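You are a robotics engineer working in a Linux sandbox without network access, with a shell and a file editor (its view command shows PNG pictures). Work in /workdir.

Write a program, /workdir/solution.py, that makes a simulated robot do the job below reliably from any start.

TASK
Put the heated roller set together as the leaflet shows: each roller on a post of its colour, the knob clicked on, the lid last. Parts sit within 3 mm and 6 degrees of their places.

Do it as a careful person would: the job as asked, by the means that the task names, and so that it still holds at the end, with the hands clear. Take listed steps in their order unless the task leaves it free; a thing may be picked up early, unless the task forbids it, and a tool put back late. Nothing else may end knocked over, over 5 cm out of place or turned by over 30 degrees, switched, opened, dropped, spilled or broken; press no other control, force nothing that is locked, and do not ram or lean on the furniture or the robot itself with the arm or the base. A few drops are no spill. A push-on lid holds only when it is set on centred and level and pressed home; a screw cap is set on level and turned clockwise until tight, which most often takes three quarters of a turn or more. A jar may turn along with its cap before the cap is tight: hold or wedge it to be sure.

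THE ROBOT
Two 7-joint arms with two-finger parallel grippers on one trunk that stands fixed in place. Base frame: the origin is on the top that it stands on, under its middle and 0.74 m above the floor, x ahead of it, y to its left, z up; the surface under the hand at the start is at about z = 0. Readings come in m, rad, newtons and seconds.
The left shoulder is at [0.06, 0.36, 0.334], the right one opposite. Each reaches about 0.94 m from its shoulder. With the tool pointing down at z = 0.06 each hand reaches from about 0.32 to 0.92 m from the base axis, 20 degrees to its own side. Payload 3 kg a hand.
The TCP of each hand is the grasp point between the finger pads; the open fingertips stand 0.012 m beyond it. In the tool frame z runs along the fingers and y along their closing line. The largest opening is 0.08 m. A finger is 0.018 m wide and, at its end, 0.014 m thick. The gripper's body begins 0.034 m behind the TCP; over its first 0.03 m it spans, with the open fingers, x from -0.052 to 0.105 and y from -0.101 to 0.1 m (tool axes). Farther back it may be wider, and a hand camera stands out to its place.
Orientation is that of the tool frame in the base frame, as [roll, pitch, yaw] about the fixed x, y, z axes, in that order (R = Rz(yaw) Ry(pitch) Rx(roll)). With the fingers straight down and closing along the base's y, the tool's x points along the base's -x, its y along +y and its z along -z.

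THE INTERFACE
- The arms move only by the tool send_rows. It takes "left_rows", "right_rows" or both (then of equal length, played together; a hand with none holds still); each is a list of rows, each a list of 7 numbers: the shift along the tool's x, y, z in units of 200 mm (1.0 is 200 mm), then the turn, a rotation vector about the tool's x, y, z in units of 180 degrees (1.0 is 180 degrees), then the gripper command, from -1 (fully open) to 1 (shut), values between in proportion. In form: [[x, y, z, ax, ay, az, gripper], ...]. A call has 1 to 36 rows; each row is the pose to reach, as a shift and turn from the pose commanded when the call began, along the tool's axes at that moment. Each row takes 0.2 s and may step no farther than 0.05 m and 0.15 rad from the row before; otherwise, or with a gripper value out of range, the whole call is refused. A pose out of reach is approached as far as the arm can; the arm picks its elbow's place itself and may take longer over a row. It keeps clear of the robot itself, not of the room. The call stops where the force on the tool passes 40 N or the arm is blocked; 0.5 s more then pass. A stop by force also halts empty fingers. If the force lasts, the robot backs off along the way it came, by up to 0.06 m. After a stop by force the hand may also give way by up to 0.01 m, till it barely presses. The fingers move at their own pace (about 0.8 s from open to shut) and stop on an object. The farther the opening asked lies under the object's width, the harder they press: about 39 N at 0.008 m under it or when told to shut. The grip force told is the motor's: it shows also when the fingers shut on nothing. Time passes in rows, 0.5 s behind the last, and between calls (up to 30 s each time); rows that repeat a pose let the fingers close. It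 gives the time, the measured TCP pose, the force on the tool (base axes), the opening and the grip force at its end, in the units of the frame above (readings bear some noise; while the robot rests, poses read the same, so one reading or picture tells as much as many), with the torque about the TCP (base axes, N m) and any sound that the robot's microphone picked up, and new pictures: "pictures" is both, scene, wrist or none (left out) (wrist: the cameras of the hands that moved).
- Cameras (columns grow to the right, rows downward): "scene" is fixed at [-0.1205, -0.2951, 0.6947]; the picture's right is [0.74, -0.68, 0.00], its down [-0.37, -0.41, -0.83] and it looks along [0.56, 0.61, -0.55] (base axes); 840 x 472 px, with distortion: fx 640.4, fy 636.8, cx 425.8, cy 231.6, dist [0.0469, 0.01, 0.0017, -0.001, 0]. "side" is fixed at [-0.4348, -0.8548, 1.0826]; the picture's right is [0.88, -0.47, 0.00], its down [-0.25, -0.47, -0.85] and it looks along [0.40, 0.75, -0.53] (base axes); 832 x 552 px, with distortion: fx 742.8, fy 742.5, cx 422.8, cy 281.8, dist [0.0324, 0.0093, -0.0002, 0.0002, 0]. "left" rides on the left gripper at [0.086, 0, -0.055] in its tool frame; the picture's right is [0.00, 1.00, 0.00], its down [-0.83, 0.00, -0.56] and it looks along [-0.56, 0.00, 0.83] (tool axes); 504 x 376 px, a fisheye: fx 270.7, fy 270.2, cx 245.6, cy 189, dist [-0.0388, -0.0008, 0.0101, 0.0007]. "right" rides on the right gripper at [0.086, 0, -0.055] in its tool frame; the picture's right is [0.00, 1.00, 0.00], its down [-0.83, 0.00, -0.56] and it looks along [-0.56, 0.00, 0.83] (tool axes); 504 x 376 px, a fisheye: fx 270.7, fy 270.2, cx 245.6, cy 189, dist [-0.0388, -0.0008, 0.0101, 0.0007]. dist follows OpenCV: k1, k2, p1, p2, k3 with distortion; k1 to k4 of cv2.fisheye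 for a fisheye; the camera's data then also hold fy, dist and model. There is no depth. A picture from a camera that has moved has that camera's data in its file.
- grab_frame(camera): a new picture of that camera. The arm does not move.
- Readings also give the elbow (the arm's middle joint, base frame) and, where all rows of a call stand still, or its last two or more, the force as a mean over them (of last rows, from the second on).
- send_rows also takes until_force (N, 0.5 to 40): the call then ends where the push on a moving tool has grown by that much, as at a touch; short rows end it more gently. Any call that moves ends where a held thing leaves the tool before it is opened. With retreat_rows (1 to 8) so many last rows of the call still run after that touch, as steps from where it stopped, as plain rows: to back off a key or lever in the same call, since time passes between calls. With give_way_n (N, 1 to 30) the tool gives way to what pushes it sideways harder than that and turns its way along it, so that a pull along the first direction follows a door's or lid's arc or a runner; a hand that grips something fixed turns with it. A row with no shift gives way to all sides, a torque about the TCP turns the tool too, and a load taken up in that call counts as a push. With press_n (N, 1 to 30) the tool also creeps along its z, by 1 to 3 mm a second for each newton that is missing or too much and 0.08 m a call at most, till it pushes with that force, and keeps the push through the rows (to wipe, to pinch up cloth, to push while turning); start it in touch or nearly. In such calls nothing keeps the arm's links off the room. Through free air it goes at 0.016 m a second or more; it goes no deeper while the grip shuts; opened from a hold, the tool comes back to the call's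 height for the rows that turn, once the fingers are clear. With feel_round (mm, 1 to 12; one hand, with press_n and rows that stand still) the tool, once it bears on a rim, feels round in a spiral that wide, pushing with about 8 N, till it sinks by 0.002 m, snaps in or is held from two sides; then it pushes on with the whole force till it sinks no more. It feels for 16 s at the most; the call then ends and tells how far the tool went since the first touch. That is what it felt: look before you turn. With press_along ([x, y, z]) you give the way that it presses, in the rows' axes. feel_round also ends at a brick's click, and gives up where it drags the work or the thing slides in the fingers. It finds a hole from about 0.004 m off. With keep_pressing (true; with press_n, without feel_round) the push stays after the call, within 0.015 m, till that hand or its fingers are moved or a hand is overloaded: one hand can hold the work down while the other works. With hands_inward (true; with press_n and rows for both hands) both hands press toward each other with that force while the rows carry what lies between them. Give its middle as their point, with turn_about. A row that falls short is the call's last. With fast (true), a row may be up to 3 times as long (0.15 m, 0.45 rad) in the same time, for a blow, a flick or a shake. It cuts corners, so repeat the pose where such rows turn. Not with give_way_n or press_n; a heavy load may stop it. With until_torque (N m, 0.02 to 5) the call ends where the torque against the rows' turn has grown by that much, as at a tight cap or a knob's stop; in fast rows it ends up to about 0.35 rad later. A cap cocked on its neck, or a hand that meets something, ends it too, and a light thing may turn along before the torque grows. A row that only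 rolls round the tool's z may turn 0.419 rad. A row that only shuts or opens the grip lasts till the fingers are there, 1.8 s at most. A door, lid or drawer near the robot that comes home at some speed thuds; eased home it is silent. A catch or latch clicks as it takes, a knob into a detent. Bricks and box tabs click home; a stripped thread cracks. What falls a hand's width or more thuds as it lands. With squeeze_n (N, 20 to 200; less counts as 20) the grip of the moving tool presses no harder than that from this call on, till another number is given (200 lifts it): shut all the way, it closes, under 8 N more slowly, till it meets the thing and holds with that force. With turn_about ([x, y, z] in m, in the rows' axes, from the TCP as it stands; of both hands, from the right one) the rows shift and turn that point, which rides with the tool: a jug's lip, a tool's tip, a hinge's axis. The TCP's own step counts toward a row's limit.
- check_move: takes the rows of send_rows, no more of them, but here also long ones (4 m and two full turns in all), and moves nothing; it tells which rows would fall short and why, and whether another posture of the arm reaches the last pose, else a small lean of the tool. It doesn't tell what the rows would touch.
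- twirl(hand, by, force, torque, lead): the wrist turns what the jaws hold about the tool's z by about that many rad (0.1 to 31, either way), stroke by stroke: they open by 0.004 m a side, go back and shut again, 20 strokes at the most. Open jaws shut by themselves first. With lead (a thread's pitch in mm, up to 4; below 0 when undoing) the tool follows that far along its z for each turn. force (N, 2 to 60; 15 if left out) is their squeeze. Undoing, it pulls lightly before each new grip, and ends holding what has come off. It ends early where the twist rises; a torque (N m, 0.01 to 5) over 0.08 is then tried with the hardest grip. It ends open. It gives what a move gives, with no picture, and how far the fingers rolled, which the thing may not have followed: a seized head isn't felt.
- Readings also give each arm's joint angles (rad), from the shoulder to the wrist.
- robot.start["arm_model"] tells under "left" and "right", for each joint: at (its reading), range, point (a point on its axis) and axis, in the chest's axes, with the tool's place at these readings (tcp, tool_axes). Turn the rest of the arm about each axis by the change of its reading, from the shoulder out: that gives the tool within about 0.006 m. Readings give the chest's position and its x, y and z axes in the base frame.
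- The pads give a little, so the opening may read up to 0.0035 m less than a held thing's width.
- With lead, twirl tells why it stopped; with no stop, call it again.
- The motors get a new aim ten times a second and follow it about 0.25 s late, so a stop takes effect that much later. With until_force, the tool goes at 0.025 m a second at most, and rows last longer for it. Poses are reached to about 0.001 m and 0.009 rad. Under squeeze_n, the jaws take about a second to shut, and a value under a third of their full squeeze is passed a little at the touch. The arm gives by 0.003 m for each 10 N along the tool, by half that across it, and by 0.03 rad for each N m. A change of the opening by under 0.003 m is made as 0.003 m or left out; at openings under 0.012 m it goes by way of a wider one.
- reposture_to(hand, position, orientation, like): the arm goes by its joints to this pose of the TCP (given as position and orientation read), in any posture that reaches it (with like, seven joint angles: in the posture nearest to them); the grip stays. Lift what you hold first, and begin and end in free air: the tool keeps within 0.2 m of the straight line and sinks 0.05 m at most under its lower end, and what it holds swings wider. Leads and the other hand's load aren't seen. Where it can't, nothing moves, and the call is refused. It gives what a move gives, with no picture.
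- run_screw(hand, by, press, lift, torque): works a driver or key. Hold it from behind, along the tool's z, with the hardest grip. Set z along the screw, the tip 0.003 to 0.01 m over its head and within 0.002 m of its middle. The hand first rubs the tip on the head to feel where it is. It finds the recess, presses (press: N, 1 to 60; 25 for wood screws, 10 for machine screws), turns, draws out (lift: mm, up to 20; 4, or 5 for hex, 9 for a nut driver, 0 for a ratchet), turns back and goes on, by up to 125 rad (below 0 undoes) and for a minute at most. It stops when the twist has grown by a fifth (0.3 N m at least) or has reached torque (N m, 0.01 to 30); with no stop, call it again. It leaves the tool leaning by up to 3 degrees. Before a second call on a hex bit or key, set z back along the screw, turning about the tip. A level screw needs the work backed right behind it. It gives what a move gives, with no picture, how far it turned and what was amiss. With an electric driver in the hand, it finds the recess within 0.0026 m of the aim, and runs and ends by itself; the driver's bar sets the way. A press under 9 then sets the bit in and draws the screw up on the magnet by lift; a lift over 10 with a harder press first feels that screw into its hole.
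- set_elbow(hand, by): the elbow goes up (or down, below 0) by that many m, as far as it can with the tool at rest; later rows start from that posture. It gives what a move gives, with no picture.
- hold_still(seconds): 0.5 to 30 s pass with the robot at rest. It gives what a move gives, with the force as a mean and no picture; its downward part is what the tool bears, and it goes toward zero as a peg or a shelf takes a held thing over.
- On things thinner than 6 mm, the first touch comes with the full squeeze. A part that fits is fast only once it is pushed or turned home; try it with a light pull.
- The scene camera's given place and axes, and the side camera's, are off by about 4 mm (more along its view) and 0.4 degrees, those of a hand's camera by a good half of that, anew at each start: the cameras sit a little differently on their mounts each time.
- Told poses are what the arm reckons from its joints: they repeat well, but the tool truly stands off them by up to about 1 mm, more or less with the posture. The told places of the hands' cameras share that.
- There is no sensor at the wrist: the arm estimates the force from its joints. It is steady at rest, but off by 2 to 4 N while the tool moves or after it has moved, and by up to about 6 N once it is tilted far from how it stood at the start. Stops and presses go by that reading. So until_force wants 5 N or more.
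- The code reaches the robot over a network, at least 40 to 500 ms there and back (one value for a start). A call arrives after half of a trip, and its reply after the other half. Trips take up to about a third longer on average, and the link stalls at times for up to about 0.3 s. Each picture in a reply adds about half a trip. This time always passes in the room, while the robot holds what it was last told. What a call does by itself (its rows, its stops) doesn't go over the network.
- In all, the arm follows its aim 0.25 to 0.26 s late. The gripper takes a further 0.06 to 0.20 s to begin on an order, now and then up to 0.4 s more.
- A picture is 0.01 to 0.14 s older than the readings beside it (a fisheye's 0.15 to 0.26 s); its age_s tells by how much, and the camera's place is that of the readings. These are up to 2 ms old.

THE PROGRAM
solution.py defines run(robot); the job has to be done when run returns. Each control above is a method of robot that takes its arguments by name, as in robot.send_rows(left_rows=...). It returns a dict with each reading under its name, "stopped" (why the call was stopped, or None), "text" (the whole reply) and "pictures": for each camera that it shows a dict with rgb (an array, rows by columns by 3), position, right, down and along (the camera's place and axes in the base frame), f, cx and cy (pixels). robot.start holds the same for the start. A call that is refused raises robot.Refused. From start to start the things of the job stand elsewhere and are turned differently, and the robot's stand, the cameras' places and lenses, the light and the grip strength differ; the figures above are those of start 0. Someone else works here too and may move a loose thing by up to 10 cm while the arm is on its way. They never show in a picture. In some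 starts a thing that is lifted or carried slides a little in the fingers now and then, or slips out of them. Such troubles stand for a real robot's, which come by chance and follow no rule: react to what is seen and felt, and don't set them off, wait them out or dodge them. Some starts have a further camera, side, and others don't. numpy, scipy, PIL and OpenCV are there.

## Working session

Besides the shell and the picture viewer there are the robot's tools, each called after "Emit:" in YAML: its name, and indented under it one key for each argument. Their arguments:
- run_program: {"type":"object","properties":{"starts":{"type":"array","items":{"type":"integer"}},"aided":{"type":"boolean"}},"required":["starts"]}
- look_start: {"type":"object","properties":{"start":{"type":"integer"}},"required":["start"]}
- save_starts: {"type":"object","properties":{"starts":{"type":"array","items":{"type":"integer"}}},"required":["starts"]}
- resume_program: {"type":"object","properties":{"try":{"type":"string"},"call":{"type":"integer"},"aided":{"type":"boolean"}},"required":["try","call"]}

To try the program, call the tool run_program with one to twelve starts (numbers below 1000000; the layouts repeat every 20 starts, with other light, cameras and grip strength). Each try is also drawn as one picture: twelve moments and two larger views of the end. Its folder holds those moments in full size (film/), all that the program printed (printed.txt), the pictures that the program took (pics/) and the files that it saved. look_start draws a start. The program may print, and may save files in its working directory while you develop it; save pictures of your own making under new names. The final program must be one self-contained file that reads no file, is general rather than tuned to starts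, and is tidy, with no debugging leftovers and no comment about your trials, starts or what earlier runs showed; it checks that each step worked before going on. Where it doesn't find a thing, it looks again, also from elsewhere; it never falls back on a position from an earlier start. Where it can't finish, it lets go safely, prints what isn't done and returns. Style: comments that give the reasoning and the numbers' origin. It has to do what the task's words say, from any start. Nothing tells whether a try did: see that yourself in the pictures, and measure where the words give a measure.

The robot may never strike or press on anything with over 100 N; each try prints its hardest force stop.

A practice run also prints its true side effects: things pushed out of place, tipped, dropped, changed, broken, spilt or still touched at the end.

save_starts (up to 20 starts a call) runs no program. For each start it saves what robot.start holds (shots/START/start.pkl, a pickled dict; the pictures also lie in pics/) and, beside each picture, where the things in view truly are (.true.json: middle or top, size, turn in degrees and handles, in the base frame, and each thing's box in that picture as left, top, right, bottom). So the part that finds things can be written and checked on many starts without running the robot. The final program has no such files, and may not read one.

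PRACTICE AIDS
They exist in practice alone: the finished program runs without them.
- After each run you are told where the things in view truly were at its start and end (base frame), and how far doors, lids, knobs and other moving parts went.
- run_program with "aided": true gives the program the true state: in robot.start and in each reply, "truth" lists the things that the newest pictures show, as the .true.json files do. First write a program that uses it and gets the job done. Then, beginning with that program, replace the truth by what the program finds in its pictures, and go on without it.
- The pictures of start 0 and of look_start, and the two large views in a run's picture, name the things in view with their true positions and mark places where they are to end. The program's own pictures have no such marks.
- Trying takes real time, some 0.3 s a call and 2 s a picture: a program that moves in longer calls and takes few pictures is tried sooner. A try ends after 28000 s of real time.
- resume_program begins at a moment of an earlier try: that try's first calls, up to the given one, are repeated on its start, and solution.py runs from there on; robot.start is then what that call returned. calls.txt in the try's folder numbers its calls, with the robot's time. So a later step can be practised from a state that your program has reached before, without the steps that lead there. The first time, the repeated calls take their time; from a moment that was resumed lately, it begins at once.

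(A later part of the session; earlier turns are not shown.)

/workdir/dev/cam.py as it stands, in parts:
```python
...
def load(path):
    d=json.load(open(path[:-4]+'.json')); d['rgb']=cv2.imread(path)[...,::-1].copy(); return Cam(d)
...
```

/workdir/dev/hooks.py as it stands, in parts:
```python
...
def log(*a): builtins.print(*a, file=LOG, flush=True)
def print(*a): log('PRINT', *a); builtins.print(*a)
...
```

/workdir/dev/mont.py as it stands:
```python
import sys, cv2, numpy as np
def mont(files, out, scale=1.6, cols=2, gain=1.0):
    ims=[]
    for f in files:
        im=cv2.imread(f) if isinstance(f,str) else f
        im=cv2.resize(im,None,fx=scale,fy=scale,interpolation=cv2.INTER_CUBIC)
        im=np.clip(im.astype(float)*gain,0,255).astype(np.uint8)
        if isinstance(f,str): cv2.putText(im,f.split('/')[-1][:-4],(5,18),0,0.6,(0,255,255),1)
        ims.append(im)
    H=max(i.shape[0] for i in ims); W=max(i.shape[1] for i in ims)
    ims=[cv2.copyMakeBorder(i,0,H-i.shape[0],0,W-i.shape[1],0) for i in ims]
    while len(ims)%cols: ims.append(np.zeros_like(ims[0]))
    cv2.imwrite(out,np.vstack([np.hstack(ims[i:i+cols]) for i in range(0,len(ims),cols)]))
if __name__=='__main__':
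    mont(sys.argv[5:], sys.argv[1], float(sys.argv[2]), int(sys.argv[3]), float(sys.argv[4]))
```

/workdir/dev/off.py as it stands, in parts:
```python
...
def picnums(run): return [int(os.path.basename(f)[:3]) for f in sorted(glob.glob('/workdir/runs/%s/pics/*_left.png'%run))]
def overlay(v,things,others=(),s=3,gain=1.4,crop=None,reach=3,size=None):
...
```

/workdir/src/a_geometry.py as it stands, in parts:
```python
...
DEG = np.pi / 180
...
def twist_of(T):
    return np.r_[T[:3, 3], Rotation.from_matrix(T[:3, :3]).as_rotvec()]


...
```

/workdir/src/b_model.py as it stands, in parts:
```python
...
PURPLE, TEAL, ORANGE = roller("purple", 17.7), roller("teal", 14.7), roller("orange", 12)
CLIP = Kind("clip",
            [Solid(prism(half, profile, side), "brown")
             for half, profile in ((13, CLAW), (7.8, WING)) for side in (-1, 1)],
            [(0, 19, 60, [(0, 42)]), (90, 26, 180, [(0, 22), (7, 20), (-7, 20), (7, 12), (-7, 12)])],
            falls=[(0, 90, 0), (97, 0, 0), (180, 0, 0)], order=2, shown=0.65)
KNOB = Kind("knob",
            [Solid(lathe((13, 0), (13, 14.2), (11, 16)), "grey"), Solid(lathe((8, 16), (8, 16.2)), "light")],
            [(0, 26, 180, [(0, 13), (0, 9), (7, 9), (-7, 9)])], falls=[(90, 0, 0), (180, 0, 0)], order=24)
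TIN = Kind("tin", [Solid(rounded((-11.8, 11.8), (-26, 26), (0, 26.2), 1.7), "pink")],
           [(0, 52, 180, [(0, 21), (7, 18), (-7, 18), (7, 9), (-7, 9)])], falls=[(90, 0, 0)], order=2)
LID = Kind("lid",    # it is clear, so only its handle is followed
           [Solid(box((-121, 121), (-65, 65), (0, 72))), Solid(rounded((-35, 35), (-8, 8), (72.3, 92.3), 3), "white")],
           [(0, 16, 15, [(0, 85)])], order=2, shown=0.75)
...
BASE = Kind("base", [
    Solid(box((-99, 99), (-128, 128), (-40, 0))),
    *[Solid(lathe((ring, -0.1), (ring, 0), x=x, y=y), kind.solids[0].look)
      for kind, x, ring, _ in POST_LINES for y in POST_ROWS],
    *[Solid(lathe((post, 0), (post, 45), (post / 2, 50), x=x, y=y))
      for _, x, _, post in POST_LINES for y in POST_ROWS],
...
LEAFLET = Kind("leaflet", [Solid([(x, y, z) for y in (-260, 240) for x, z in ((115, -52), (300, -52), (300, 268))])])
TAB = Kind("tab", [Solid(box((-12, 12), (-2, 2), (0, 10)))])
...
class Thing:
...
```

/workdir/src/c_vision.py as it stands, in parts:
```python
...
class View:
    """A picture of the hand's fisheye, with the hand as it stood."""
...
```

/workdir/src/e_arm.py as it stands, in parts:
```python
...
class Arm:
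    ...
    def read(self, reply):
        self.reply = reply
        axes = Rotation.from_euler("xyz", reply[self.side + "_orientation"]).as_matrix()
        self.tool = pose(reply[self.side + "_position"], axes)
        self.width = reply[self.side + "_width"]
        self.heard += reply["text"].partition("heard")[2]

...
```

```bash
cd /workdir; cat src/f_job.py
```

```text
# ------------------------------------------------------------------ the job

def lookout(azimuth, radius, spin, lean, z=0.26):
    """A pose of the hand round the shoulder, in degrees and m."""
    out = np.array([np.cos(azimuth * DEG), np.sin(azimuth * DEG), 0])
    return pose(SHOULDER * (1, 1, 0) + radius * out + z * UP, hand_axes((azimuth + spin) * DEG, lean * DEG))


# The first sweep sees all that the arm works on from two sides; the others are for what it misses.
SWEEPS = [[lookout(azimuth, 0.35, 0, 30) for azimuth in (50, 20, -10, -40)],
          [lookout(azimuth, 0.44, 0, 10, 0.24) for azimuth in (-50, -15, 20, 55)],
          [lookout(azimuth, 0.36, spin, 10, 0.22) for azimuth, spin in ((40, -90), (0, -90), (-35, -90), (-35, 90), (5, 90))]]
HOME = lookout(15, 0.35, -15, 15, 0.25)

# How far off a pose may be: a part that was seen before, one that is only guessed, and one in
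# the fingers (tool axes; the pads fix y and two turns, and a slide goes along z or about y).
SEEN = spread((2, 2, 0.7), (0.3, 0.3, 4))
GUESSED = spread((8, 8, 4), (0.3, 0.3, 25))
HELD = spread((1.5, 0.7, 3), (0.5, 2.5, 0.7))

# Shifts in mm to try when a part stops short of its seat, in rounds with a look before each.
# The seats have about 1 mm of play.
SEARCH = [[(0, 0)] + [(r * np.cos(a), r * np.sin(a)) for a in np.array(angles) * DEG]
          for r, angles in ((1.0, (90, 270, 0, 180)), (1.7, (45, 225, 135, 315)), (2.6, range(0, 360, 45)))]


def board_under(base, low, high):
    plank = Solid(box((low[0], high[0]), (low[1], high[1]), (-60, -BASE_HEIGHT / MM)))
    return Thing(Kind("board", [plank]), base.T)


class Job:
    def __init__(self, robot):
        self.robot = robot
        self.arm = Arm(robot, "left")
        self.mount = np.eye(4)    # the camera's true place from its told one
        self.base = None
        self.board = None
        self.fixed = []           # base, leaflet and tabs
        self.parts = []
        self.spots = []           # bare places to set a part down on
        self.barred = []          # tool poses that the arm turned out not to reach
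        self.load = None          # the part in the fingers, and its pose in them
        self.clicked = False

    # -------------------------------------------------------------- what is where

    def others(self, part):
        return [thing for thing in self.fixed + self.parts if thing is not part]

    def relief(self, without=None):
        things = self.others(without) + ([self.board] if self.board else [])
        return Relief([piece for thing in things for piece in thing.pieces])

    def in_seat(self, part, seat):
        """Within the task's 3 mm and 6 degrees."""
        for twin in part.kind.twins:
            off = twist_of(inverse(self.base.T @ seat) @ part.T @ twin)
            turned = length(off[3:5] if part.kind.round else off[3:])
            if length(off[:3]) < 3 * MM and turned < 6 * DEG:
                return part.kind is not KNOB or self.clicked
        return False

    def left_to_do(self):
        """The empty seats in the leaflet's order, and the loose parts."""
        seats, loose = [], list(self.parts)
        for kind, seat in SEATS:
            seated = [part for part in loose if part.kind is kind and self.base and self.in_seat(part, seat)]
            if seated:
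                loose.remove(seated[0])
            else:
                seats.append((kind, seat))
        return seats, loose

    def look(self):
        return View(self.arm.picture(), self.arm.tool, self.arm.width, self.mount)

    def look_from(self, T):
        self.fly(T)
        self.arm.go(T)
        return self.look()

    def match(self, thing, views, doubt):
        """Fit a thing where it lies. Gives its support, about 1 for a good match, and how many
        points of its outline were in view."""
        share, seen = fit(thing, views, self.others(thing), pose(thing.centre), doubt)
        return share / thing.kind.shown, seen

    def find_base(self):
        """Find the base by its coloured rings, and calibrate the camera's mount on them."""
        views = []
        for sweep in SWEEPS:
            views += [self.look_from(T) for T in sweep]
            floor = np.full(CELLS.shape[:2], BASE_HEIGHT + 10 * MM)    # on the table or on a board
            bases = [Thing(BASE, T) for T in likely_places(BASE, np.eye(4), views, floor, [], 3)]
            supports = [fit(base, views, [], base.T, spread((10, 10, 10), (0.1, 0.1, 5)), (8, 6, 4, 3))[0] for base in bases]
            if bases and max(supports) > 0.45:
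                break
        else:
            raise Trouble("the base isn't to be seen")
        self.base = base = bases[np.argmax(supports)]
        self.fixed = [base]
        # Seen from opposite sides, the mount's error (given as about 2 mm and 0.25 degrees) shows.
        over = base.T[:3, 3] + (0.02, 0, 0.13)
        views += [self.look_from(pose(over + (0, y, 0), hand_axes(yaw * DEG, lean * DEG)))
                  for y, yaw, lean in ((-0.03, -90, 0), (0, 0, 25), (0.05, 90, 10))]
        share, _ = fit(base, views, [], base.T, spread((5, 5, 3), (0.1, 0.1, 2)), (7, 5, 4, 3, 2, 2),
                       mount=spread((3, 3, 3), (0.3, 0.3, 0.3)))
        if share < 0.6:
            raise Trouble("the base isn't as the leaflet shows it")
        self.mount = inverse(views[0].told) @ views[0].T
        self.fixed.append(Thing(LEAFLET, base.T))
        self.board = board_under(base, (-900, -900), (900, 900))    # until the parts show its size
        return views

    def lay_out(self, views):
        """Note what the parts stand on, and bare spots on it and beside it."""
        corners = np.vstack([moved(inverse(self.base.T) @ part.T, part.kind.corners) for part in self.parts + [self.base]])
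        self.board = board_under(self.base, corners.min(0) / MM - 25, corners.max(0) / MM + 25)    # its margin
        self.fixed += [Thing(TAB, part.T) for part in self.parts if part.kind is CLIP]
        relief = Relief(self.board.pieces)
        patch = np.dstack(np.meshgrid(*[np.linspace(-0.04, 0.04, 27)] * 2, [0])).reshape(27, 27, 3)
        for azimuth, radius in itertools.product(range(-60, 61, 8), (0.36, 0.42, 0.48)):
            spot = lookout(azimuth, radius, 0, 0, 0)[:3, 3]
            under = relief.heights(spot + patch)
            if np.ptp(under) > 3 * MM:
                continue
            # Beside the board the camera has to show a bare table: no colour varies there.
            samples = (view.sample("tint", spot + patch, []) for view in views)
            if under.min() > 3 * MM or any(free.all() and values.std() < 0.04 for values, free in samples):
                self.spots.append(spot + under.mean() * UP)

    def roomiest_spots(self, relief):
        def clutter(spot):
            return sum(relief.heights(spot, margin) - spot[2] for margin in (0.03, 0.06, 0.12))

        free = [spot for spot in self.spots if relief.heights(spot, 0.03) < spot[2] + 3 * MM]
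        return sorted(free, key=lambda spot: clutter(spot) + 0.2 * length(spot - self.base.centre))[:6:2]

    def guesses(self, kind, views, floor, count):
        yield from (self.base.T @ seat for other, seat in self.left_to_do()[0] if other is kind)
        for rest in kind.rests:
            for place in likely_places(kind, rest, views, floor, self.fixed + self.parts, count):
                for yaw in (0,) if kind.round and rest[2, 2] ** 2 > 0.9 else (0, 45, 90, 135, 180):
                    yield place @ pose(axes=turn(z=yaw * DEG)) @ rest

    def find_parts(self, views):
        """Check the known parts against the views and look for the others. Tells whether all are found."""
        floor = Relief([self.board.pieces[0], self.base.pieces[0]]).heights(CELLS)
        doubtful = []
        for part in list(self.parts):
            support, seen = self.match(part, views, SEEN)
            if support < 0.8 and seen > 20:
                doubtful.append((support + 0.1, part))
        self.parts = [part for part in self.parts if all(part is not other for _, other in doubtful)]
        for kind in (PURPLE, TEAL, ORANGE, TIN, LID, CLIP, KNOB):    # the plainest to see come first
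            missing = sum(other is kind for other, _ in SEATS) - sum(part.kind is kind for part in self.parts)
            found = [(support, part) for support, part in doubtful if part.kind is kind]
            for T in self.guesses(kind, views, floor, missing + 3) if missing else []:
                part = Thing(kind, T)
                support, seen = self.match(part, views, GUESSED)
                found.append((support * seen / (seen + 10) - 0.1 * (T[2, 2] < 0.9), part))
            for support, part in sorted(found, key=lambda pair: -pair[0]):
                if missing and support > 0.55 and all(length(part.centre - other.centre) > 0.02 for other in self.parts):
                    self.parts.append(part)
                    missing -= 1
        return len(self.parts) == len(SEATS)

    def survey(self, views=(), least=1):
        """Look over the table, from more sides while something is missing."""
        views = list(views)
        for count, sweep in enumerate(SWEEPS, 1):
            if count > 1 or not views:
                ordered = min(sweep, sweep[::-1], key=lambda poses: length(poses[0][:3, 3] - self.arm.tool[:3, 3]))
                views += [self.look_from(T) for T in ordered]
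            if count >= least and self.find_parts(views):
                break

    # -------------------------------------------------------------- handling

    def body(self, width):
        """Points on the hand and on what it holds, in the tool's frame."""
        points = hand_points(width)
        return np.vstack([points, moved(self.load[1], self.load[0].kind.points)]) if self.load else points

    def fly(self, target):
        """Go up and across to over the target. The empty hand also stays over the tallest
        roller, wherever someone may have put it."""
        arm = self.arm
        relief = self.relief(self.load and self.load[0])
        poses = flight(arm.tool, target, relief, self.body(arm.width), 0 if self.load else 0.09)
        if poses[0][2, 3] > arm.tool[2, 3] + 3 * MM:
            arm.go(poses[0])
        arm.follow(poses[1:])

    def untwist(self):
        self.fly(HOME)
        self.arm.go(HOME)
        self.arm.untwist()

    def in_reach(self, move):
        """Ask the arm about the whole move before it begins."""
        pick, put = move.part.T @ move.grip, move.place @ move.grip
        for again in (False, True):
            if again or self.arm.twisted:
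                self.untwist()
            ways = [[shifted(a, z=0.17 - a[2, 3]), *arc(*(shifted(T, z=0.17 - T[2, 3]) for T in (a, b))), b]
                    for a, b in ((self.arm.tool, pick), (pick, put))]
            if self.arm.reaches(ways[0] + ways[1]):
                return True
        self.barred.append(put if self.arm.reaches(ways[0]) else pick)
        return False

    def pick(self, move):
        arm, part = self.arm, move.part
        aim = part.T @ move.grip
        self.fly(aim)
        arm.opening = move.width + APPROACH_GAP
        bottom = moved(aim, hand_points(arm.opening))[:, 2].min()
        arm.go(shifted(aim, z=max(35 * MM, 0.09 - bottom)))
        view = self.look()
        for other in self.left_to_do()[1]:
            if length(other.centre - part.centre) < 0.16:
                before = other.T
                support, seen = self.match(other, [view], SEEN)
                if support < 0.5 and (seen > 40 or other is part):
                    raise Trouble(f"a {other.kind.name} isn't where it was")
                if other is not part:
                    other.T = before
        aim = part.T @ move.grip
        arm.go(shifted(aim, z=arm.tool[2, 3] - aim[2, 3]))
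        if arm.feel(aim, 8, 5 * MM) and arm.tool[2, 3] > aim[2, 3] + 3 * MM:
            raise Trouble(f"the hand met something beside the {part.kind.name}")
        arm.grip(0)
        if abs(arm.width - move.width + 1 * MM) > 3 * MM:
            raise Trouble(f"the fingers didn't close on the {part.kind.name}")
        arm.holding = arm.width
        # The pads centre and square the part; the rest of the hand's error stays in the grip.
        off = twist_of(inverse(arm.tool) @ aim) * (1, 0, 1, 0, 1, 0)
        self.load = (part, twist(off) @ inverse(move.grip))

    def aim_at(self, place, final):
        """Look at the held part and at the base in one picture, so that the camera's errors
        drop out. Gives the tool's pose with the part at its place."""
        part, held = self.load
        view = self.look()
        part.T = self.arm.tool @ held
        share, _ = fit(part, [view], self.others(part), self.arm.tool, HELD)
        if share > 0.4 * part.kind.shown:
            self.load = (part, inverse(self.arm.tool) @ part.T)
        if final and part.kind is not LID:
            base = Thing(BASE, self.base.T)
            share, _ = fit(base, [view], self.parts, pose(place[:3, 3]), spread((1, 1, 0.3), (0.05, 0.05, 0.1)), (4, 3, 2))
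            if share > 0.5:
                place = base.T @ inverse(self.base.T) @ place
        return place @ inverse(self.load[1])

    def hover(self, place):
        """Bring the held part to just over whatever stands in its place."""
        part, held = self.load
        depth = -self.relief(part).room([place], part.kind.points, 3 * MM)[0]
        self.arm.go(shifted(place @ inverse(held), z=max(depth, 0) + 6 * MM))

    def seat(self, place):
        """Feel the held part home, shifting it a little where it stops short."""
        arm = self.arm
        arm.heard = ""
        for shifts in SEARCH:
            self.hover(place)
            goal = self.aim_at(place, True)
            for x, y in np.multiply(shifts, MM):
                arm.go(shifted(goal, x, y, arm.tool[2, 3] - goal[2, 3]))
                for force in (6, 12):
                    arm.feel(shifted(goal, x, y, -5 * MM), force, 2 * MM)
                    if arm.tool[2, 3] < goal[2, 3] + 2.7 * MM:
                        if self.load[0].kind is not KNOB or self.click():
                            return
                        break
                arm.go(shifted(arm.tool, z=4 * MM))
        raise Trouble(f"the {self.load[0].kind.name} doesn't go home")

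    def click(self):
        """Press the knob harder and harder until it is heard to snap on."""
        for force in (15, 25, 33, 40):
            if "snap" not in self.arm.heard:
                self.arm.feel(shifted(self.arm.tool, z=-16 * MM), force, 1 * MM)    # the arm gives 3 mm per 10 N
        self.clicked = "snap" in self.arm.heard
        return self.clicked

    def set_down(self, place):
        self.hover(place)
        goal = self.aim_at(place, False)
        self.arm.go(shifted(goal, z=self.arm.tool[2, 3] - goal[2, 3]))
        if not self.arm.feel(shifted(goal, z=-18 * MM), 6, 2 * MM):    # the table is 12 mm under the board
            self.spots = [spot for spot in self.spots if length(spot - place[:3, 3]) > 0.05]
            raise Trouble("there is nothing to set the part on")

    def let_go(self):
        arm = self.arm
        arm.grip(arm.width + 1 * MM + RELEASE_GAP)
        self.load = None
        arm.go(shifted(arm.tool, z=40 * MM), 10 * MM)

    def carry_out(self, move):
        part = move.part
        self.pick(move)
        self.fly(move.place @ inverse(self.load[1]))
        if move.final:
            self.seat(move.place)
            part.T = move.place
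        else:
            self.set_down(move.place)
            part.T = self.arm.tool @ self.load[1]
        self.let_go()
        check = Thing(part.kind, part.T)
        share, _ = fit(check, [self.look()], self.others(part), pose(part.centre), SEEN)
        if share < 0.45 * part.kind.shown:
            raise Trouble(f"the {part.kind.name} didn't stay as it was put")

    def recover(self):
        """Get the hand empty and clear after a trouble."""
        arm = self.arm
        if self.load and arm.holding:
            part = self.load[0]
            self.park(part)
        elif self.load:
            self.parts.remove(self.load[0])
            self.load = None
        arm.grip(min(0.08, max(arm.width + RELEASE_GAP, arm.opening)))
        arm.go(shifted(arm.tool, z=max(0.2 - arm.tool[2, 3], 0)))

    def park(self, part):
        """Stand the held part on a bare spot."""
        held, relief = self.load[1], self.relief(part)
        rest = max(part.kind.rests, key=lambda rest: rest[2, :3] @ (self.arm.tool @ held)[2, :3])
        places = [pose(spot, turn(z=yaw * DEG)) @ rest for spot in self.roomiest_spots(relief) for yaw in range(0, 360, 30)]
        grip = np.abs(part.kind.grips - inverse(held)).sum((1, 2)).argmin()
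        place = places[grip_costs(part.kind, places, relief, RELEASE_GAP, self.barred)[:, grip].argmin()]
        self.fly(place @ inverse(held))
        self.set_down(place)
        part.T = self.arm.tool @ self.load[1]
        self.let_go()

    # -------------------------------------------------------------- the order of work

    def next_move(self, kind, seat, loose):
        for _ in range(8):
            moves = []
            for staged in (False, True):
                for part in loose:
                    if part.kind is kind:
                        relief = self.relief(part)
                        moves.append(plan(part, self.base.T @ seat, relief, self.roomiest_spots(relief) if staged else [], self.barred))
                if any(moves):
                    break
            else:
                raise Trouble(f"no {kind.name} can be gripped" if moves else f"a {kind.name} is missing")
            move = min(filter(None, moves), key=lambda move: move.cost)
            if self.in_reach(move):
                return move
        raise Trouble(f"no {kind.name} is in reach")

    def work(self):
        other = Arm(self.robot, "right")    # it waits on its own side
        other.go(pose((0.42, -0.40, max(other.tool[2, 3], 0.33)), DOWN), 40 * MM)
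        views = self.find_base()
        self.survey(views)
        self.lay_out(views)
        checked, setbacks = False, 0
        for _ in range(3 * len(SEATS)):
            seats, loose = self.left_to_do()
            if not seats or setbacks > 5:
                return
            try:
                if seats[0][0] is LID and not checked:    # the last chance to see that all is in place
                    self.survey()
                    checked = True
                    continue
                move = self.next_move(*seats[0], loose)
                self.carry_out(move)
                setbacks *= not move.final
            except (Trouble, self.robot.Refused) as trouble:
                print("Looking again:", trouble)
                setbacks += 1
                self.recover()
                self.survey(least=min(setbacks, len(SWEEPS)))


def run(robot):
    job = Job(robot)
    try:
        job.work()
        job.fly(HOME)
    except (Trouble, robot.Refused) as trouble:
        print("Stopped:", trouble)
    left = [kind.name for kind, _ in job.left_to_do()[0]]
    print("Not done: " + ", ".join(left) if left else "The set is together.")
```

```bash
cd /workdir; ls runs/014_start31; python3 - <<'E'
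import re
L=open('runs/014_start31/log.txt').read().split('\n')
blocks=[];cur=None
for l in L:
    if l.startswith('MOVE'): cur=[l];blocks.append(cur)
    elif cur is not None: cur.append(l)
for b in blocks:
    print(b[0][:170])
    print('    stops',sum('STOP' in l for l in b),'calls',sum(l.startswith('  #') for l in b))
    fits=[l for l in b if l.startswith('    fit')]
    # in-hand fit + base fit
    for i,l in enumerate(fits):
        if 'fit base' in l: print('   ',fits[i-1].strip()); print('   ',l.strip())
    print('   ',fits[-1].strip())
E
```

```text
calls.txt
film
film.png
log.txt
looks.pkl
pics
printed.txt
solution.py
MOVE purple roller [441.6 321.4  44.1] yaw -18 lean -0 -> [465.5 589.5  84.6] yaw 45 lean -0 final cost 0.1 w35 tcp [ 0.  0. 57.] 1.5s
    stops 16 calls 46
    fit purple roller 0.86 115 at [466.5 590.4 110.6] by [ 0.6  0.7 -0.8  0.1 -2.3  0. ]
    fit base 1.00 342 at [400.4 496.7  53.6] by [-0.   0.2  0.1 -0.   0.   0. ]
    fit purple roller 0.83 109 at [466.  590.  110.1] by [0.4 0.2 0.2 0.1 0.2 0. ]
    fit base 1.00 357 at [400.7 496.5  53.6] by [ 0.2  0.   0.  -0.  -0.   0. ]
    fit purple roller 0.93 75 at [465.8 589.   53.8] by [ 0.3 -0.4  0.2 -0.   0.  -0.8]
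MOVE purple roller [441.5 183.4  44. ] yaw -45 lean -0 -> [465.5 542.5  84.6] yaw 45 lean -0 final cost 1.1 w35 tcp [ 0.  0. 57.] 1.1s
    stops 2 calls 16
    fit purple roller 0.77 96 at [467.  544.3 110.1] by [-0.2  0.8 -0.9  0.5 -2.  -0. ]
    fit base 0.98 414 at [400.8 496.8  53.5] by [ 0.4  0.3 -0.1  0.   0.  -0. ]
    fit purple roller 0.98 52 at [465.3 542.   53.9] by [-0.2 -0.4  0.3 -0.  -0.   0.4]
MOVE purple roller [297.7 252.7  44.1] yaw -28 lean 20 -> [465.4 495.5  84.6] yaw -45 lean 20 final cost 2.5 w35 tcp [ 1.2 -0.7 56.8] 0.5s
    stops 1 calls 15
    fit purple roller 0.82 74 at [466.  495.9 110.8] by [ 1.4  1.2 -0.3  0.3 -0.5  0.2]
    fit base 0.99 412 at [401.  496.9  53.4] by [ 0.5  0.4 -0.1  0.  -0.  -0. ]
    fit purple roller 0.96 47 at [466.3 495.7  53.9] by [0.9 0.3 0.3 0.  0.  0.3]
MOVE purple roller [225.3 183.4  43.4] yaw -58 lean 25 -> [465.4 448.5  84.6] yaw -60 lean 25 final cost 3.3 w35 tcp [ 1.2 -1.2 56.6] 0.2s
    stops 1 calls 15
    fit purple roller 0.95 83 at [465.6 448.9 109.9] by [ 1.1  1.  -0.3  0.   0.1  0.1]
    fit base 0.99 366 at [401.2 496.7  53.2] by [ 0.7  0.2 -0.3  0.  -0.  -0. ]
    fit purple roller 1.00 62 at [466.4 448.9  54.2] by [ 1.   0.4  0.6  0.  -0.  -0.6]
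MOVE teal roller [441.5 252.5  44.1] yaw -31 lean -0 -> [422.5 589.5  84.6] yaw 30 lean -0 final cost 0.0 w29 tcp [ 0.  0. 57.] 1.4s
    stops 2 calls 31
    fit teal roller 0.90 116 at [423.8 589.7 111. ] by [ 0.4  0.9 -1.   0.6 -2.  -0. ]
    fit base 0.99 314 at [400.9 496.9  53.6] by [ 0.4  0.4  0.   0.   0.  -0. ]
    fit teal roller 0.97 68 at [422.4 589.   54. ] by [-0.1 -0.5  0.4  0.   0.1  1. ]
MOVE teal roller [369.9 252.7  44.1] yaw -37 lean 5 -> [422.5 542.5  84.6] yaw 45 lean 5 final cost 3.2 w29 tcp [ 0.2 -0.2 57. ] 0.9s
    stops 1 calls 15
    fit teal roller 0.87 94 at [423.6 542.7 110.3] by [-0.   0.7 -1.1  0.8 -1.2  0.2]
    fit base 0.99 342 at [400.8 496.8  53.2] by [ 0.3  0.3 -0.3  0.   0.   0. ]
    fit teal roller 1.00 53 at [422.4 541.9  54. ] by [-0.1 -0.6  0.5  0.1  0.1 -0. ]
MOVE teal roller [297.9 183.5  43.8] yaw -44 lean 10 -> [422.4 495.5  84.6] yaw -45 lean 10 final cost 4.5 w29 tcp [ 0.  0. 53.] 0.5s
    stops 1 calls 15
    fit teal roller 0.93 84 at [423.1 496.5 109.2] by [ 1.5  1.3 -0.3 -0.2 -0.7 -0.1]
    fit base 0.99 255 at [400.8 497.   53.5] by [ 0.3  0.5 -0.   0.  -0.  -0. ]
    fit teal roller 0.95 56 at [422.8 496.5  53.9] by [ 0.4  1.   0.3 -0.   0.   0.4]
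MOVE teal roller [226.  321.6  43.9] yaw -42 lean 40 -> [405.3  26.6  31. ] yaw -60 lean 40 STAGE cost 18.2 w29 tcp [ 3.6 -3.6 59.1] 1.6s
    stops 1 calls 15
    fit teal roller 1.00 67 at [404.8  26.6   2.5] by [-1.2 -0.3 -0.  -0.1 -0.1  0.1]
MOVE teal roller [405.9  27.   33.5] yaw -60 lean -0 -> [422.4 448.5  84.6] yaw 45 lean -0 final cost 1.2 w29 tcp [ 0.  0. 57.] 0.5s
    stops 2 calls 17
    fit teal roller 0.90 89 at [423.6 450.7 108.5] by [-1.   0.8 -0.3  0.3 -2.2 -0. ]
    fit base 0.95 271 at [400.8 496.6  53.8] by [ 0.3  0.   0.2  0.   0.  -0. ]
    fit teal roller 0.95 55 at [422.3 447.9  54.1] by [-0.1 -0.6  0.5  0.   0.   0.5]
MOVE orange roller [370.  183.6  43.6] yaw -45 lean 5 -> [384.5 589.5  84.5] yaw 15 lean 5 final cost 0.1 w24 tcp [ 0.2 -0.2 57. ] 1.3s
    stops 1 calls 15
    fit orange roller 0.91 95 at [386.6 590.8 110. ] by [-0.6  1.6 -1.   0.5 -1.1  0.1]
    fit base 0.99 185 at [400.9 497.2  53.5] by [ 0.4  0.7 -0.   0.  -0.  -0. ]
    fit orange roller 0.95 62 at [384.1 589.7  53.6] by [-0.4  0.2  0.1  0.   0.   0.6]
MOVE orange roller [370.1 321.7  43.9] yaw -18 lean 10 -> [384.5 542.5  84.5] yaw 15 lean 10 final cost 1.3 w24 tcp [ 0.6 -0.3 56.9] 0.7s
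    stops 1 calls 15
    fit orange roller 0.97 92 at [385.  544.2 110.3] by [ 0.3  1.4 -0.9 -0.  -1.2  0. ]
    fit base 0.97 185 at [401.2 497.1  53.4] by [ 0.8  0.6 -0.2  0.  -0.   0. ]
    fit orange roller 1.00 56 at [384.5 543.   53.7] by [ 0.   0.5  0.1 -0.   0.  -0.1]
MOVE orange roller [298.1 321.4  43.9] yaw -11 lean 25 -> [384.4 495.5  84.5] yaw 15 lean 25 final cost 3.0 w24 tcp [ 1.6 -0.4 56.6] 0.5s
    stops 1 calls 15
    fit orange roller 0.96 71 at [384.7 496.2 110. ] by [ 0.3  1.6 -0.9  0.3  0.1  0.3]
    fit base 0.87 166 at [401.  497.2  53.3] by [ 0.6  0.7 -0.2  0.   0.   0. ]
    fit orange roller 1.00 50 at [384.9 496.4  53.7] by [ 0.5  0.9  0.1 -0.   0.  -0. ]
MOVE orange roller [225.9 252.4  43.7] yaw -46 lean 35 -> [384.4 448.5  84.5] yaw -0 lean 35 final cost 5.4 w24 tcp [ 3.2 -3.2 59.6] 0.2s
    stops 1 calls 15
    fit orange roller 0.90 59 at [385.9 448.3 111. ] by [-0.6  1.5 -1.1  0.5 -0.2  0.8]
    fit base 0.97 59 at [401.1 497.2  53.5] by [ 0.6  0.6 -0.1 -0.  -0.  -0. ]
    fit orange roller 1.00 41 at [385.1 449.   53.5] by [ 0.7  0.5 -0.  -0.   0.   0.1]
MOVE clip [240.4 592.   35.5] yaw 91 lean 15 -> [469.9 401.2  76.4] yaw -0 lean 15 final cost 4.5 w19 tcp [-2.1  0.  49.7] 0.4s
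    stops 1 calls 15
    fit clip 0.41 116 at [469.6 401.6  77. ] by [ 0.5  0.2  2.8 -0.3 -0.4  0.1]
    fit base 0.94 139 at [400.5 497.5  53.6] by [ 0.   0.9  0.1 -0.   0.  -0. ]
    fit clip 0.45 78 at [470.  401.3  53.6] by [ 0.1  0.1 -0.1  0.  -0.   4.1]
MOVE clip [240.7 531.8  35.9] yaw 91 lean 30 -> [398.3 236.9  36.3] yaw -30 lean 30 STAGE cost 14.4 w19 tcp [ 2.   0.  45.5] 6.2s
    stops 1 calls 15
    fit clip 0.51 96 at [397.8 238.2  12. ] by [-0.8  1.8 -0.   0.1 -0.   3.4]
MOVE clip [398.7 236.3  34.7] yaw -30 lean 5 -> [439.9 401.2  76.4] yaw -0 lean 5 final cost 1.1 w19 tcp [ 0.3  0.  46. ] 0.4s
    stops 4 calls 21
    fit clip 0.64 88 at [438.9 402.   82.1] by [ 0.7  1.2 -2.9 -0.4 -0.   0.2]
    fit base 0.91 115 at [400.9 497.3  53.5] by [ 0.4  0.8 -0.1 -0.  -0.  -0. ]
    fit clip 0.43 54 at [442.5 402.4  53.7] by [ 2.6  1.2  0.1  0.  -0.   2.7]
MOVE clip [240.4 471.8  35.7] yaw 92 lean 40 -> [398.3 236.9  36.3] yaw -30 lean 40 STAGE cost 18.6 w19 tcp [ 2.6  0.  45.1] 3.3s
    stops 1 calls 15
    fit clip 0.64 77 at [397.4 239.   10.9] by [-0.5  2.6 -0.3 -0.1 -0.  -1. ]
MOVE clip [398.  236.6  33.9] yaw -30 lean -0 -> [409.9 401.2  76.3] yaw -0 lean -0 final cost 1.5 w19 tcp [ 0.  0. 50.] 0.3s
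    stops 2 calls 17
    fit clip 0.47 90 at [409.6 402.2  82.1] by [ 0.6  1.1 -2.3 -0.2 -0.1  0.1]
    fit base 0.91 69 at [401.  497.5  53.5] by [ 0.5  1.  -0.1 -0.  -0.  -0. ]
    fit clip 0.43 76 at [409.8 402.2  53.5] by [-0.1  1.  -0.1 -0.  -0.  -0.2]
MOVE clip [240.4 411.6  35.9] yaw 92 lean 55 -> [398.3 236.9  36.3] yaw -30 lean 55 STAGE cost 27.0 w19 tcp [ 6.6  0.  46.6] 2.3s
    stops 1 calls 15
    fit clip 0.67 85 at [400.2 239.4  12.9] by [ 1.7  2.2 -0.1  0.  -0.  -0.5]
MOVE clip [398.5 237.   35.7] yaw -30 lean 5 -> [379.9 401.2  76.3] yaw -0 lean 5 final cost 1.1 w19 tcp [ 0.3  0.  46. ] 0.2s
    stops 1 calls 16
    fit clip 0.44 73 at [381.8 401.5  77. ] by [-0.4  0.8  2.1  0.  -1.2  0.1]
    fit base 0.79 29 at [401.  497.4  53.5] by [ 0.5  0.9 -0.1 -0.  -0.  -0. ]
    fit clip 0.52 66 at [382.3 402.4  53.8] by [ 2.4  1.2  0.2  0.  -0.   2. ]
MOVE knob [221.1 766.4  22. ] yaw -1 lean -15 -> [328.5 576.6  61.6] yaw -30 lean -15 final cost 3.3 w26 tcp [-2.1  0.  20.7] 0.4s
    stops 3 calls 17
    fit knob 0.62 97 at [329.4 578.2  67.2] by [ 0.4  1.4 -0.  -0.1 -0.1  0. ]
    fit base 1.00 14 at [400.7 497.   53.5] by [ 0.3  0.5 -0.1  0.   0.   0. ]
    fit knob 0.78 101 at [329.1 577.1  53.3] by [ 0.5  0.5 -0.2  0.   0.  -0.4]
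MOVE tin [219.9 681.8  25.3] yaw 2 lean -10 -> [448.3  77.9  13.1] yaw -60 lean -10 STAGE cost 16.0 w52 tcp [-0.7  0.  24.9] 2.4s
    stops 1 calls 16
    fit tin 0.97 119 at [449.   77.8   1. ] by [ 0.3 -0.1 -0.6 -0.   0.   0.3]
MOVE tin [448.7  77.9  14.7] yaw -60 lean 10 -> [328.4 426.3  66.6] yaw -0 lean 10 final cost 5.5 w52 tcp [ 1.4  0.  28.9] 0.1s
    stops 2 calls 30
    fit tin 0.93 121 at [330.2 428.   67. ] by [-1.5  1.7 -0.4  0.  -0.5 -0.3]
    fit base 1.00 16 at [400.9 496.8  53.6] by [ 0.5  0.3  0.   0.   0.  -0. ]
    fit tin 0.93 72 at [329.5 426.4  53.2] by [ 1.1  0.1 -0.3  0.   0.  -0.7]
MOVE lid [386.  729.8  58.7] yaw 2 lean 0 -> [424.2 496.5  99.7] yaw 90 lean 0 final cost 0.8 w16 tcp [ 0.  0. 89.] 0.1s
    stops 2 calls 19
    fit lid 0.85 108 at [424.6 496.9  53.4] by [ 0.3  0.4 -0.2 -0.  -0.   0. ]
```

```bash
cd /workdir; awk '/^MOVE/{c++} c==1' runs/014_start31/log.txt | cut -c1-170 | head -70; cat > tmp/looks.py <<'E'
exec(open('/workdir/dev/off.py').read())
import pickle
def looks(run):
    out=[]
    with open('/workdir/runs/%s/looks.pkl'%run,'rb') as f:
        while True:
            try: out.append(pickle.load(f))
            except EOFError: break
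    return out
ALL={k.name:k for k in (PURPLE,TEAL,ORANGE,CLIP,KNOB,TIN,LID,BASE,LEAFLET,TAB)}
def scene(run,d):
    f='/workdir/runs/%s/pics/%03d_left.png'%(run,d['n'])
    p=json.load(open(f[:-4]+'.json')); p['rgb']=cv2.imread(f)[...,::-1].copy()
    v=View(p,d['tool'],d['width'],d['mount']); v.raw=p['rgb']
    fixed=[Thing(ALL[n],T) for n,T in d['fixed']]; parts=[Thing(ALL[n],T) for n,T in d['parts']]
    part=None
    if d['load']:
        part=parts[d['load'][0]]; part.T=d['tool']@d['load'][1]
    return v,fixed,parts,part
def tw(T): return twist_of(T) * ([1000] * 3 + [1 / DEG] * 3)
E
cp tmp/looks.py dev/looks.py; ls runs/014_start31/pics | head -30 | tr '\n' ' '
```

```text
MOVE purple roller [441.6 321.4  44.1] yaw -18 lean -0 -> [465.5 589.5  84.6] yaw 45 lean -0 final cost 0.1 w35 tcp [ 0.  0. 57.] 1.5s
  #54 t142 n16 [441.1 321.7 219.2] err [-0.4  0.2 -1.4] w80.0 F [0.4 0.8 0.1]   
  #55 t144 n6 [441.4 320.9 104.4] err [-0.1 -0.6 -0.7] w44.9 F [ 0.4 -0.8  2.1]   
  #56 t144 n1 [441.4 320.8 104.8] err [ 0.  -0.1  0.4] w44.9 F [ 0.  -0.7  2. ] {'pictures': 'wrist'}  
    fit purple roller 0.99 115 at [441.2 321.2  13.4] by [-0.5 -0.1  0.3 -0.1  0.  -1.4]
    fit purple roller 1.00 23 at [297.4 251.2  13.2] by [-0.3 -1.4  0.1 -0.   0.  -0.3]
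    fit purple roller 1.00 70 at [441.3 183.4  13.2] by [-0.2  0.   0.2 -0.   0.  -0.6]
    fit teal roller 1.00 86 at [441.3 252.4  13.2] by [-0.3 -0.1  0.1 -0.1 -0.   0.6]
    fit teal roller 0.98 104 at [369.6 252.6  13.3] by [-0.1  0.   0.1 -0.1  0.1 -0.6]
    fit orange roller 0.99 89 at [369.6 321.4  13. ] by [-0.1 -0.2 -0.1 -0.   0.2 -0.4]
    fit orange roller 0.00 0 at [297.8 321.6  13. ] by [0. 0. 0. 0. 0. 0.]
    fit orange roller 1.00 21 at [369.7 183.7  12.5] by [ 0.   0.3 -0.  -0.   0.  -0.1]
  #57 t146 n1 [441.  321.6 104.9] err [-0.   0.1  0.1] w44.9 F [0.8 0.  0.7]   
  #58 t148 n7 [441.  321.7  70.1] err [-0.   0.2 -0.3] w44.9 F [1.1 0.7 1.9] {'until_force': 8}  
  #59 t149 n1 [440.9 321.6  70.3] err [-0.1 -0.1  0.2] w33.9 F [0.9 0.3 1.9]   
  #60 t151 n6 [440.8 321.4 170.9] err [-0.1 -0.2  0.3] w33.9 F [ 1.4 -0.9 -1.8]   
  #61 t154 n14 [465.1 590.2 170.5] err [-0.2  0.8 -0.1] w33.9 F [ 0.9 -2.   0.6]   
  #62 t155 n1 [465.  588.8 166.9] err [-0.3 -0.6  0.4] w33.9 F [ 2.  -0.5  2.4]   
  #63 t156 n1 [465.2 588.8 166.6] err [ 0.2  0.  -0.3] w33.9 F [ 2.  -0.7  1.9] {'pictures': 'wrist'}  
    fit purple roller 0.86 115 at [466.5 590.4 110.6] by [ 0.6  0.7 -0.8  0.1 -2.3  0. ]
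    fit base 1.00 342 at [400.4 496.7  53.6] by [-0.   0.2  0.1 -0.   0.   0. ]
  #64 t157 n1 [466.6 589.4 167.2] err [ 0.4 -0.1  0.6] w33.9 F [ 0.8 -1.1  0.2]   
  #65 t162 n32 [465.9 589.  128.1] err [-0.3 -0.5 23.4] w33.9 F [ 0.3 -1.   1.5] {'until_force': 6} STOP 
  #66 t163 n12 [465.7 588.9 125.1] err [-0.5 -0.6 20.4] w33.9 F [ 0.3 -0.7  2.1] {'until_force': 12} STOP 
  #67 t164 n1 [465.8 589.4 128.6] err [ 0.1  0.5 -0.5] w33.9 F [-0.9 -2.  -1.6]   
  #68 t165 n1 [465.8 589.4 128.6] err [-0.4 -1.1 -0. ] w33.9 F [-1.  -2.2 -1.5]   
  #69 t166 n12 [465.8 589.4 128.6] err [-0.4 -1.1 23.9] w33.9 F [-3.3 -3.9  1. ] {'until_force': 6} STOP 
  #70 t167 n12 [465.8 589.4 128.8] err [-0.4 -1.1 24.1] w33.9 F [-2.6 -3.8  0.8] {'until_force': 12} STOP 
  #71 t168 n1 [466.  589.1 132.2] err [ 0.2 -0.3 -0.6] w33.9 F [-1.2 -3.4 -0.8]   
  #72 t169 n1 [466.  589.5 132.1] err [-0.2  1.  -0.1] w33.9 F [-3.6 -3.4  0.4]   
  #73 t170 n14 [466.1 589.4 130.5] err [-0.1  0.9 25.8] w33.9 F [-0.3  0.6  0.1] {'until_force': 6} STOP 
  #74 t171 n13 [466.1 589.  127.5] err [-0.1  0.5 22.8] w33.9 F [0.  0.6 1.3] {'until_force': 12} STOP 
  #75 t172 n1 [466.2 589.5 131.1] err [ 0.1  0.5 -0.4] w33.9 F [-2.5 -1.  -0.5]   
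  #76 t173 n1 [466.3 589.1 131.4] err [-0.9 -0.4  0.3] w33.9 F [-3.7  0.  -0.3]   
  #77 t174 n14 [466.5 589.3 131.3] err [-0.7 -0.2 26.6] w33.9 F [-2.7 -1.4  1. ] {'until_force': 6} STOP 
  #78 t175 n14 [466.6 588.9 128.6] err [-0.6 -0.6 23.9] w33.9 F [-4.3 -2.3  4.3] {'until_force': 12} STOP 
  #79 t176 n1 [466.4 588.9 129.9] err [-0.2  0.  -2.7] w33.9 F [-4.  -0.4 -1.5]   
  #80 t177 n1 [466.6 589.7 130.9] err [1.4 0.2 1. ] w33.9 F [-1.8  0.  -1.5]   
  #81 t178 n14 [466.6 589.7 130.9] err [ 1.4  0.2 26.2] w33.9 F [0.8 0.4 0. ] {'until_force': 6} STOP 
  #82 t180 n14 [466.2 589.1 127.9] err [ 1.  -0.4 23.2] w33.9 F [ 0.  -0.9  0.4] {'until_force': 12} STOP 
  #83 t180 n1 [466.4 589.7 131.6] err [ 0.2  0.6 -0.3] w33.9 F [-2.5 -2.  -1.5]   
  #84 t182 n2 [467.  589.8 166.7] err [0.8 0.5 1. ] w33.9 F [ 0.7  0.1 -2.2]   
  #85 t182 n1 [467.  589.9 166.3] err [ 0.   0.1 -0.4] w33.9 F [ 0.7  0.1 -2.2] {'pictures': 'wrist'}  
    fit purple roller 0.83 109 at [466.  590.  110.1] by [0.4 0.2 0.2 0.1 0.2 0. ]
    fit base 1.00 357 at [400.7 496.5  53.6] by [ 0.2  0.   0.  -0.  -0.   0. ]
  #86 t183 n1 [466.6 588.6 165.8] err [-0.3 -0.9 -0.5] w33.9 F [ 0.2  1.3 -1.1]   
  #87 t188 n31 [466.3 589.  131.9] err [-0.6 -0.5 27.1] w33.9 F [ 0.3 -1.1 -0.1] {'until_force': 6} STOP 
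  #88 t190 n14 [466.5 588.9 125.7] err [-0.4 -0.6 20.9] w33.9 F [-1.7 -1.7  1.3] {'until_force': 12} STOP 
  #89 t190 n1 [466.3 589.2 129. ] err [-0.2  0.3 -0.7] w33.9 F [-1.6 -2.2 -1.9]   
  #90 t191 n1 [466.5 589.2 129. ] err [-1.6 -1.5  0. ] w33.9 F [-6.4 -5.6 -0.8]   
  #91 t192 n13 [466.7 589.3 129.5] err [-1.4 -1.4 24.7] w33.9 F [-6.3 -5.1  2.3] {'until_force': 6} STOP 
  #92 t194 n13 [466.9 589.4 129.8] err [-1.2 -1.3 25. ] w33.9 F [-4.7 -5.   4.3] {'until_force': 12} STOP 
  #93 t194 n1 [467.2 589.4 130.8] err [ 0.3  0.  -3. ] w33.9 F [-4.4 -4.6 -1.7]   
  #94 t195 n1 [467.  589.4 132.4] err [1.3 1.1 1.6] w33.9 F [-2.3 -2.5 -0.3]   
  #95 t196 n14 [466.6 589.2 127.4] err [ 0.9  0.9 22.6] w33.9 F [-0.3 -0.9  1.9] {'until_force': 6} STOP 
  #96 t200 n12 [466.  588.4 110.3] err [0.3 0.1 5.5] w33.9 F [ 0.2 -0.5  2.7] {'until_force': 12} STOP 
  #97 t201 n1 [467.  589.3 110.4] err [1.  0.9 0.1] w40.0 F [-0.4 -0.1  2.4]   
  #98 t202 n5 [466.5 589.2 150.1] err [-0.5 -0.1 -0.3] w40.0 F [ 0.6 -0.2 -1.6]   
  #99 t203 n1 [466.4 589.3 150.2] err [-0.1  0.1  0.1] w40.0 F [ 0.7 -0.1 -1.8] {'pictures': 'wrist'}  
    fit purple roller 0.93 75 at [465.8 589.   53.8] by [ 0.3 -0.4  0.2 -0.   0.  -0.8]
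000_left.json 000_left.png 000_right.json 000_right.png 000_scene.json 000_scene.png 000_side.json 000_side.png 005_left.json 005_left.png 009_left.json 009_left.png 013_left.json 013_left.png 016_left.json 016_left.png 021_left.json 021_left.png 025_left.json 025_left.png 029_left.json 029_left.png 034_left.json 034_left.png 038_left.json 038_left.png 042_left.json 042_left.png 046_left.json 046_left.png 
```

```bash
cd /workdir; cat > tmp/t1.py <<'E'
exec(open('/workdir/dev/looks.py').read())
run='014_start31'
D=[d for d in looks(run) if d['stage']=='aim_at']
ims=[]
for d in [D[i] for i in (0,2,5,3,10,13)]:
    v,fixed,parts,part=scene(run,d)
    oth=[t for t in fixed+parts if t is not part]
    ims.append(overlay(v,[part],oth,s=4,crop=part.centre,size=240))
cv2.imwrite('tmp/o.png',np.vstack([np.hstack(ims[:3]),np.hstack(ims[3:])]))
E
python3 tmp/t1.py
```

```text
Traceback (most recent call last):
  File "/workdir/tmp/t1.py", line 6, in <module>
    v,fixed,parts,part=scene(run,d)
                       ~~~~~^^^^^^^
  File "<string>", line 13, in scene
FileNotFoundError: [Errno 2] No such file or directory: '/workdir/runs/014_start31/pics/063_left.json'
```

View /workdir/tmp/o.png

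```text
The path /workdir/tmp/o.png does not exist. Please provide a valid path.
```

```bash
cd /workdir; ls runs/014_start31/pics/*left.png | xargs -n1 basename | cut -c1-3 | tr '\n' ' '; python3 - <<'E'
exec(open('/workdir/dev/looks.py').read())
print([d['n'] for d in looks('014_start31')])
E
head -12 runs/014_start31/calls.txt | cut -c1-120; grep -n check runs/014_start31/calls.txt | head -3 | cut -c1-100
```

```text
000 005 009 013 016 021 025 029 034 038 042 046 051 055 060 064 067 073 082 107 123 127 135 142 146 154 160 164 172 178 182 190 196 203 206 209 213 217 225 230 235 242 248 252 260 265 270 278 284 288 296 301 306 313 318 323 330 335 340 347 352 356 364 369 373 381 386 391 398 409 413 420 426 431 438 444 449 456 461 466 473 479 483 490 497 501 510 515 520 527 534 538 541 544 547 552 560 566 [4, 7, 10, 13, 16, 19, 22, 26, 29, 32, 35, 39, 42, 46, 49, 52, 56, 63, 85, 99, 103, 110, 116, 120, 127, 132, 136, 143, 148, 152, 159, 165, 171, 174, 177, 180, 184, 191, 196, 200, 207, 212, 216, 223, 228, 233, 240, 246, 250, 257, 262, 266, 273, 278, 282, 289, 294, 298, 305, 310, 314, 321, 326, 330, 337, 342, 347, 354, 364, 368, 375, 380, 385, 392, 398, 402, 409, 414, 419, 426, 431, 435, 442, 449, 453, 461, 466, 471, 478, 484, 488, 491, 494, 497, 502, 509, 515]
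1 3.8 s send_rows
2 6.8 s send_rows
3 8.3 s send_rows
4 9.1 s send_rows
5 12.2 s send_rows
6 13.0 s send_rows
7 13.7 s send_rows
8 16.8 s send_rows
9 17.6 s send_rows
10 18.3 s send_rows
11 21.4 s send_rows
12 22.2 s send_rows
53:53 138.0 s check_move
100:100 204.3 s check_move
117:117 236.3 s check_move
```

```bash
cd /workdir; python3 - <<'E'
s=open('dev/looks.py').read()
s=s.replace("    return out\n","    for d,n in zip(out,picnums(run)[1:]): d['pic']=n\n    return out\n").replace("(run,d['n'])","(run,d['pic'])")
open('dev/looks.py','w').write(s)
E
python3 tmp/t1.py
```

```text
(no output)
```

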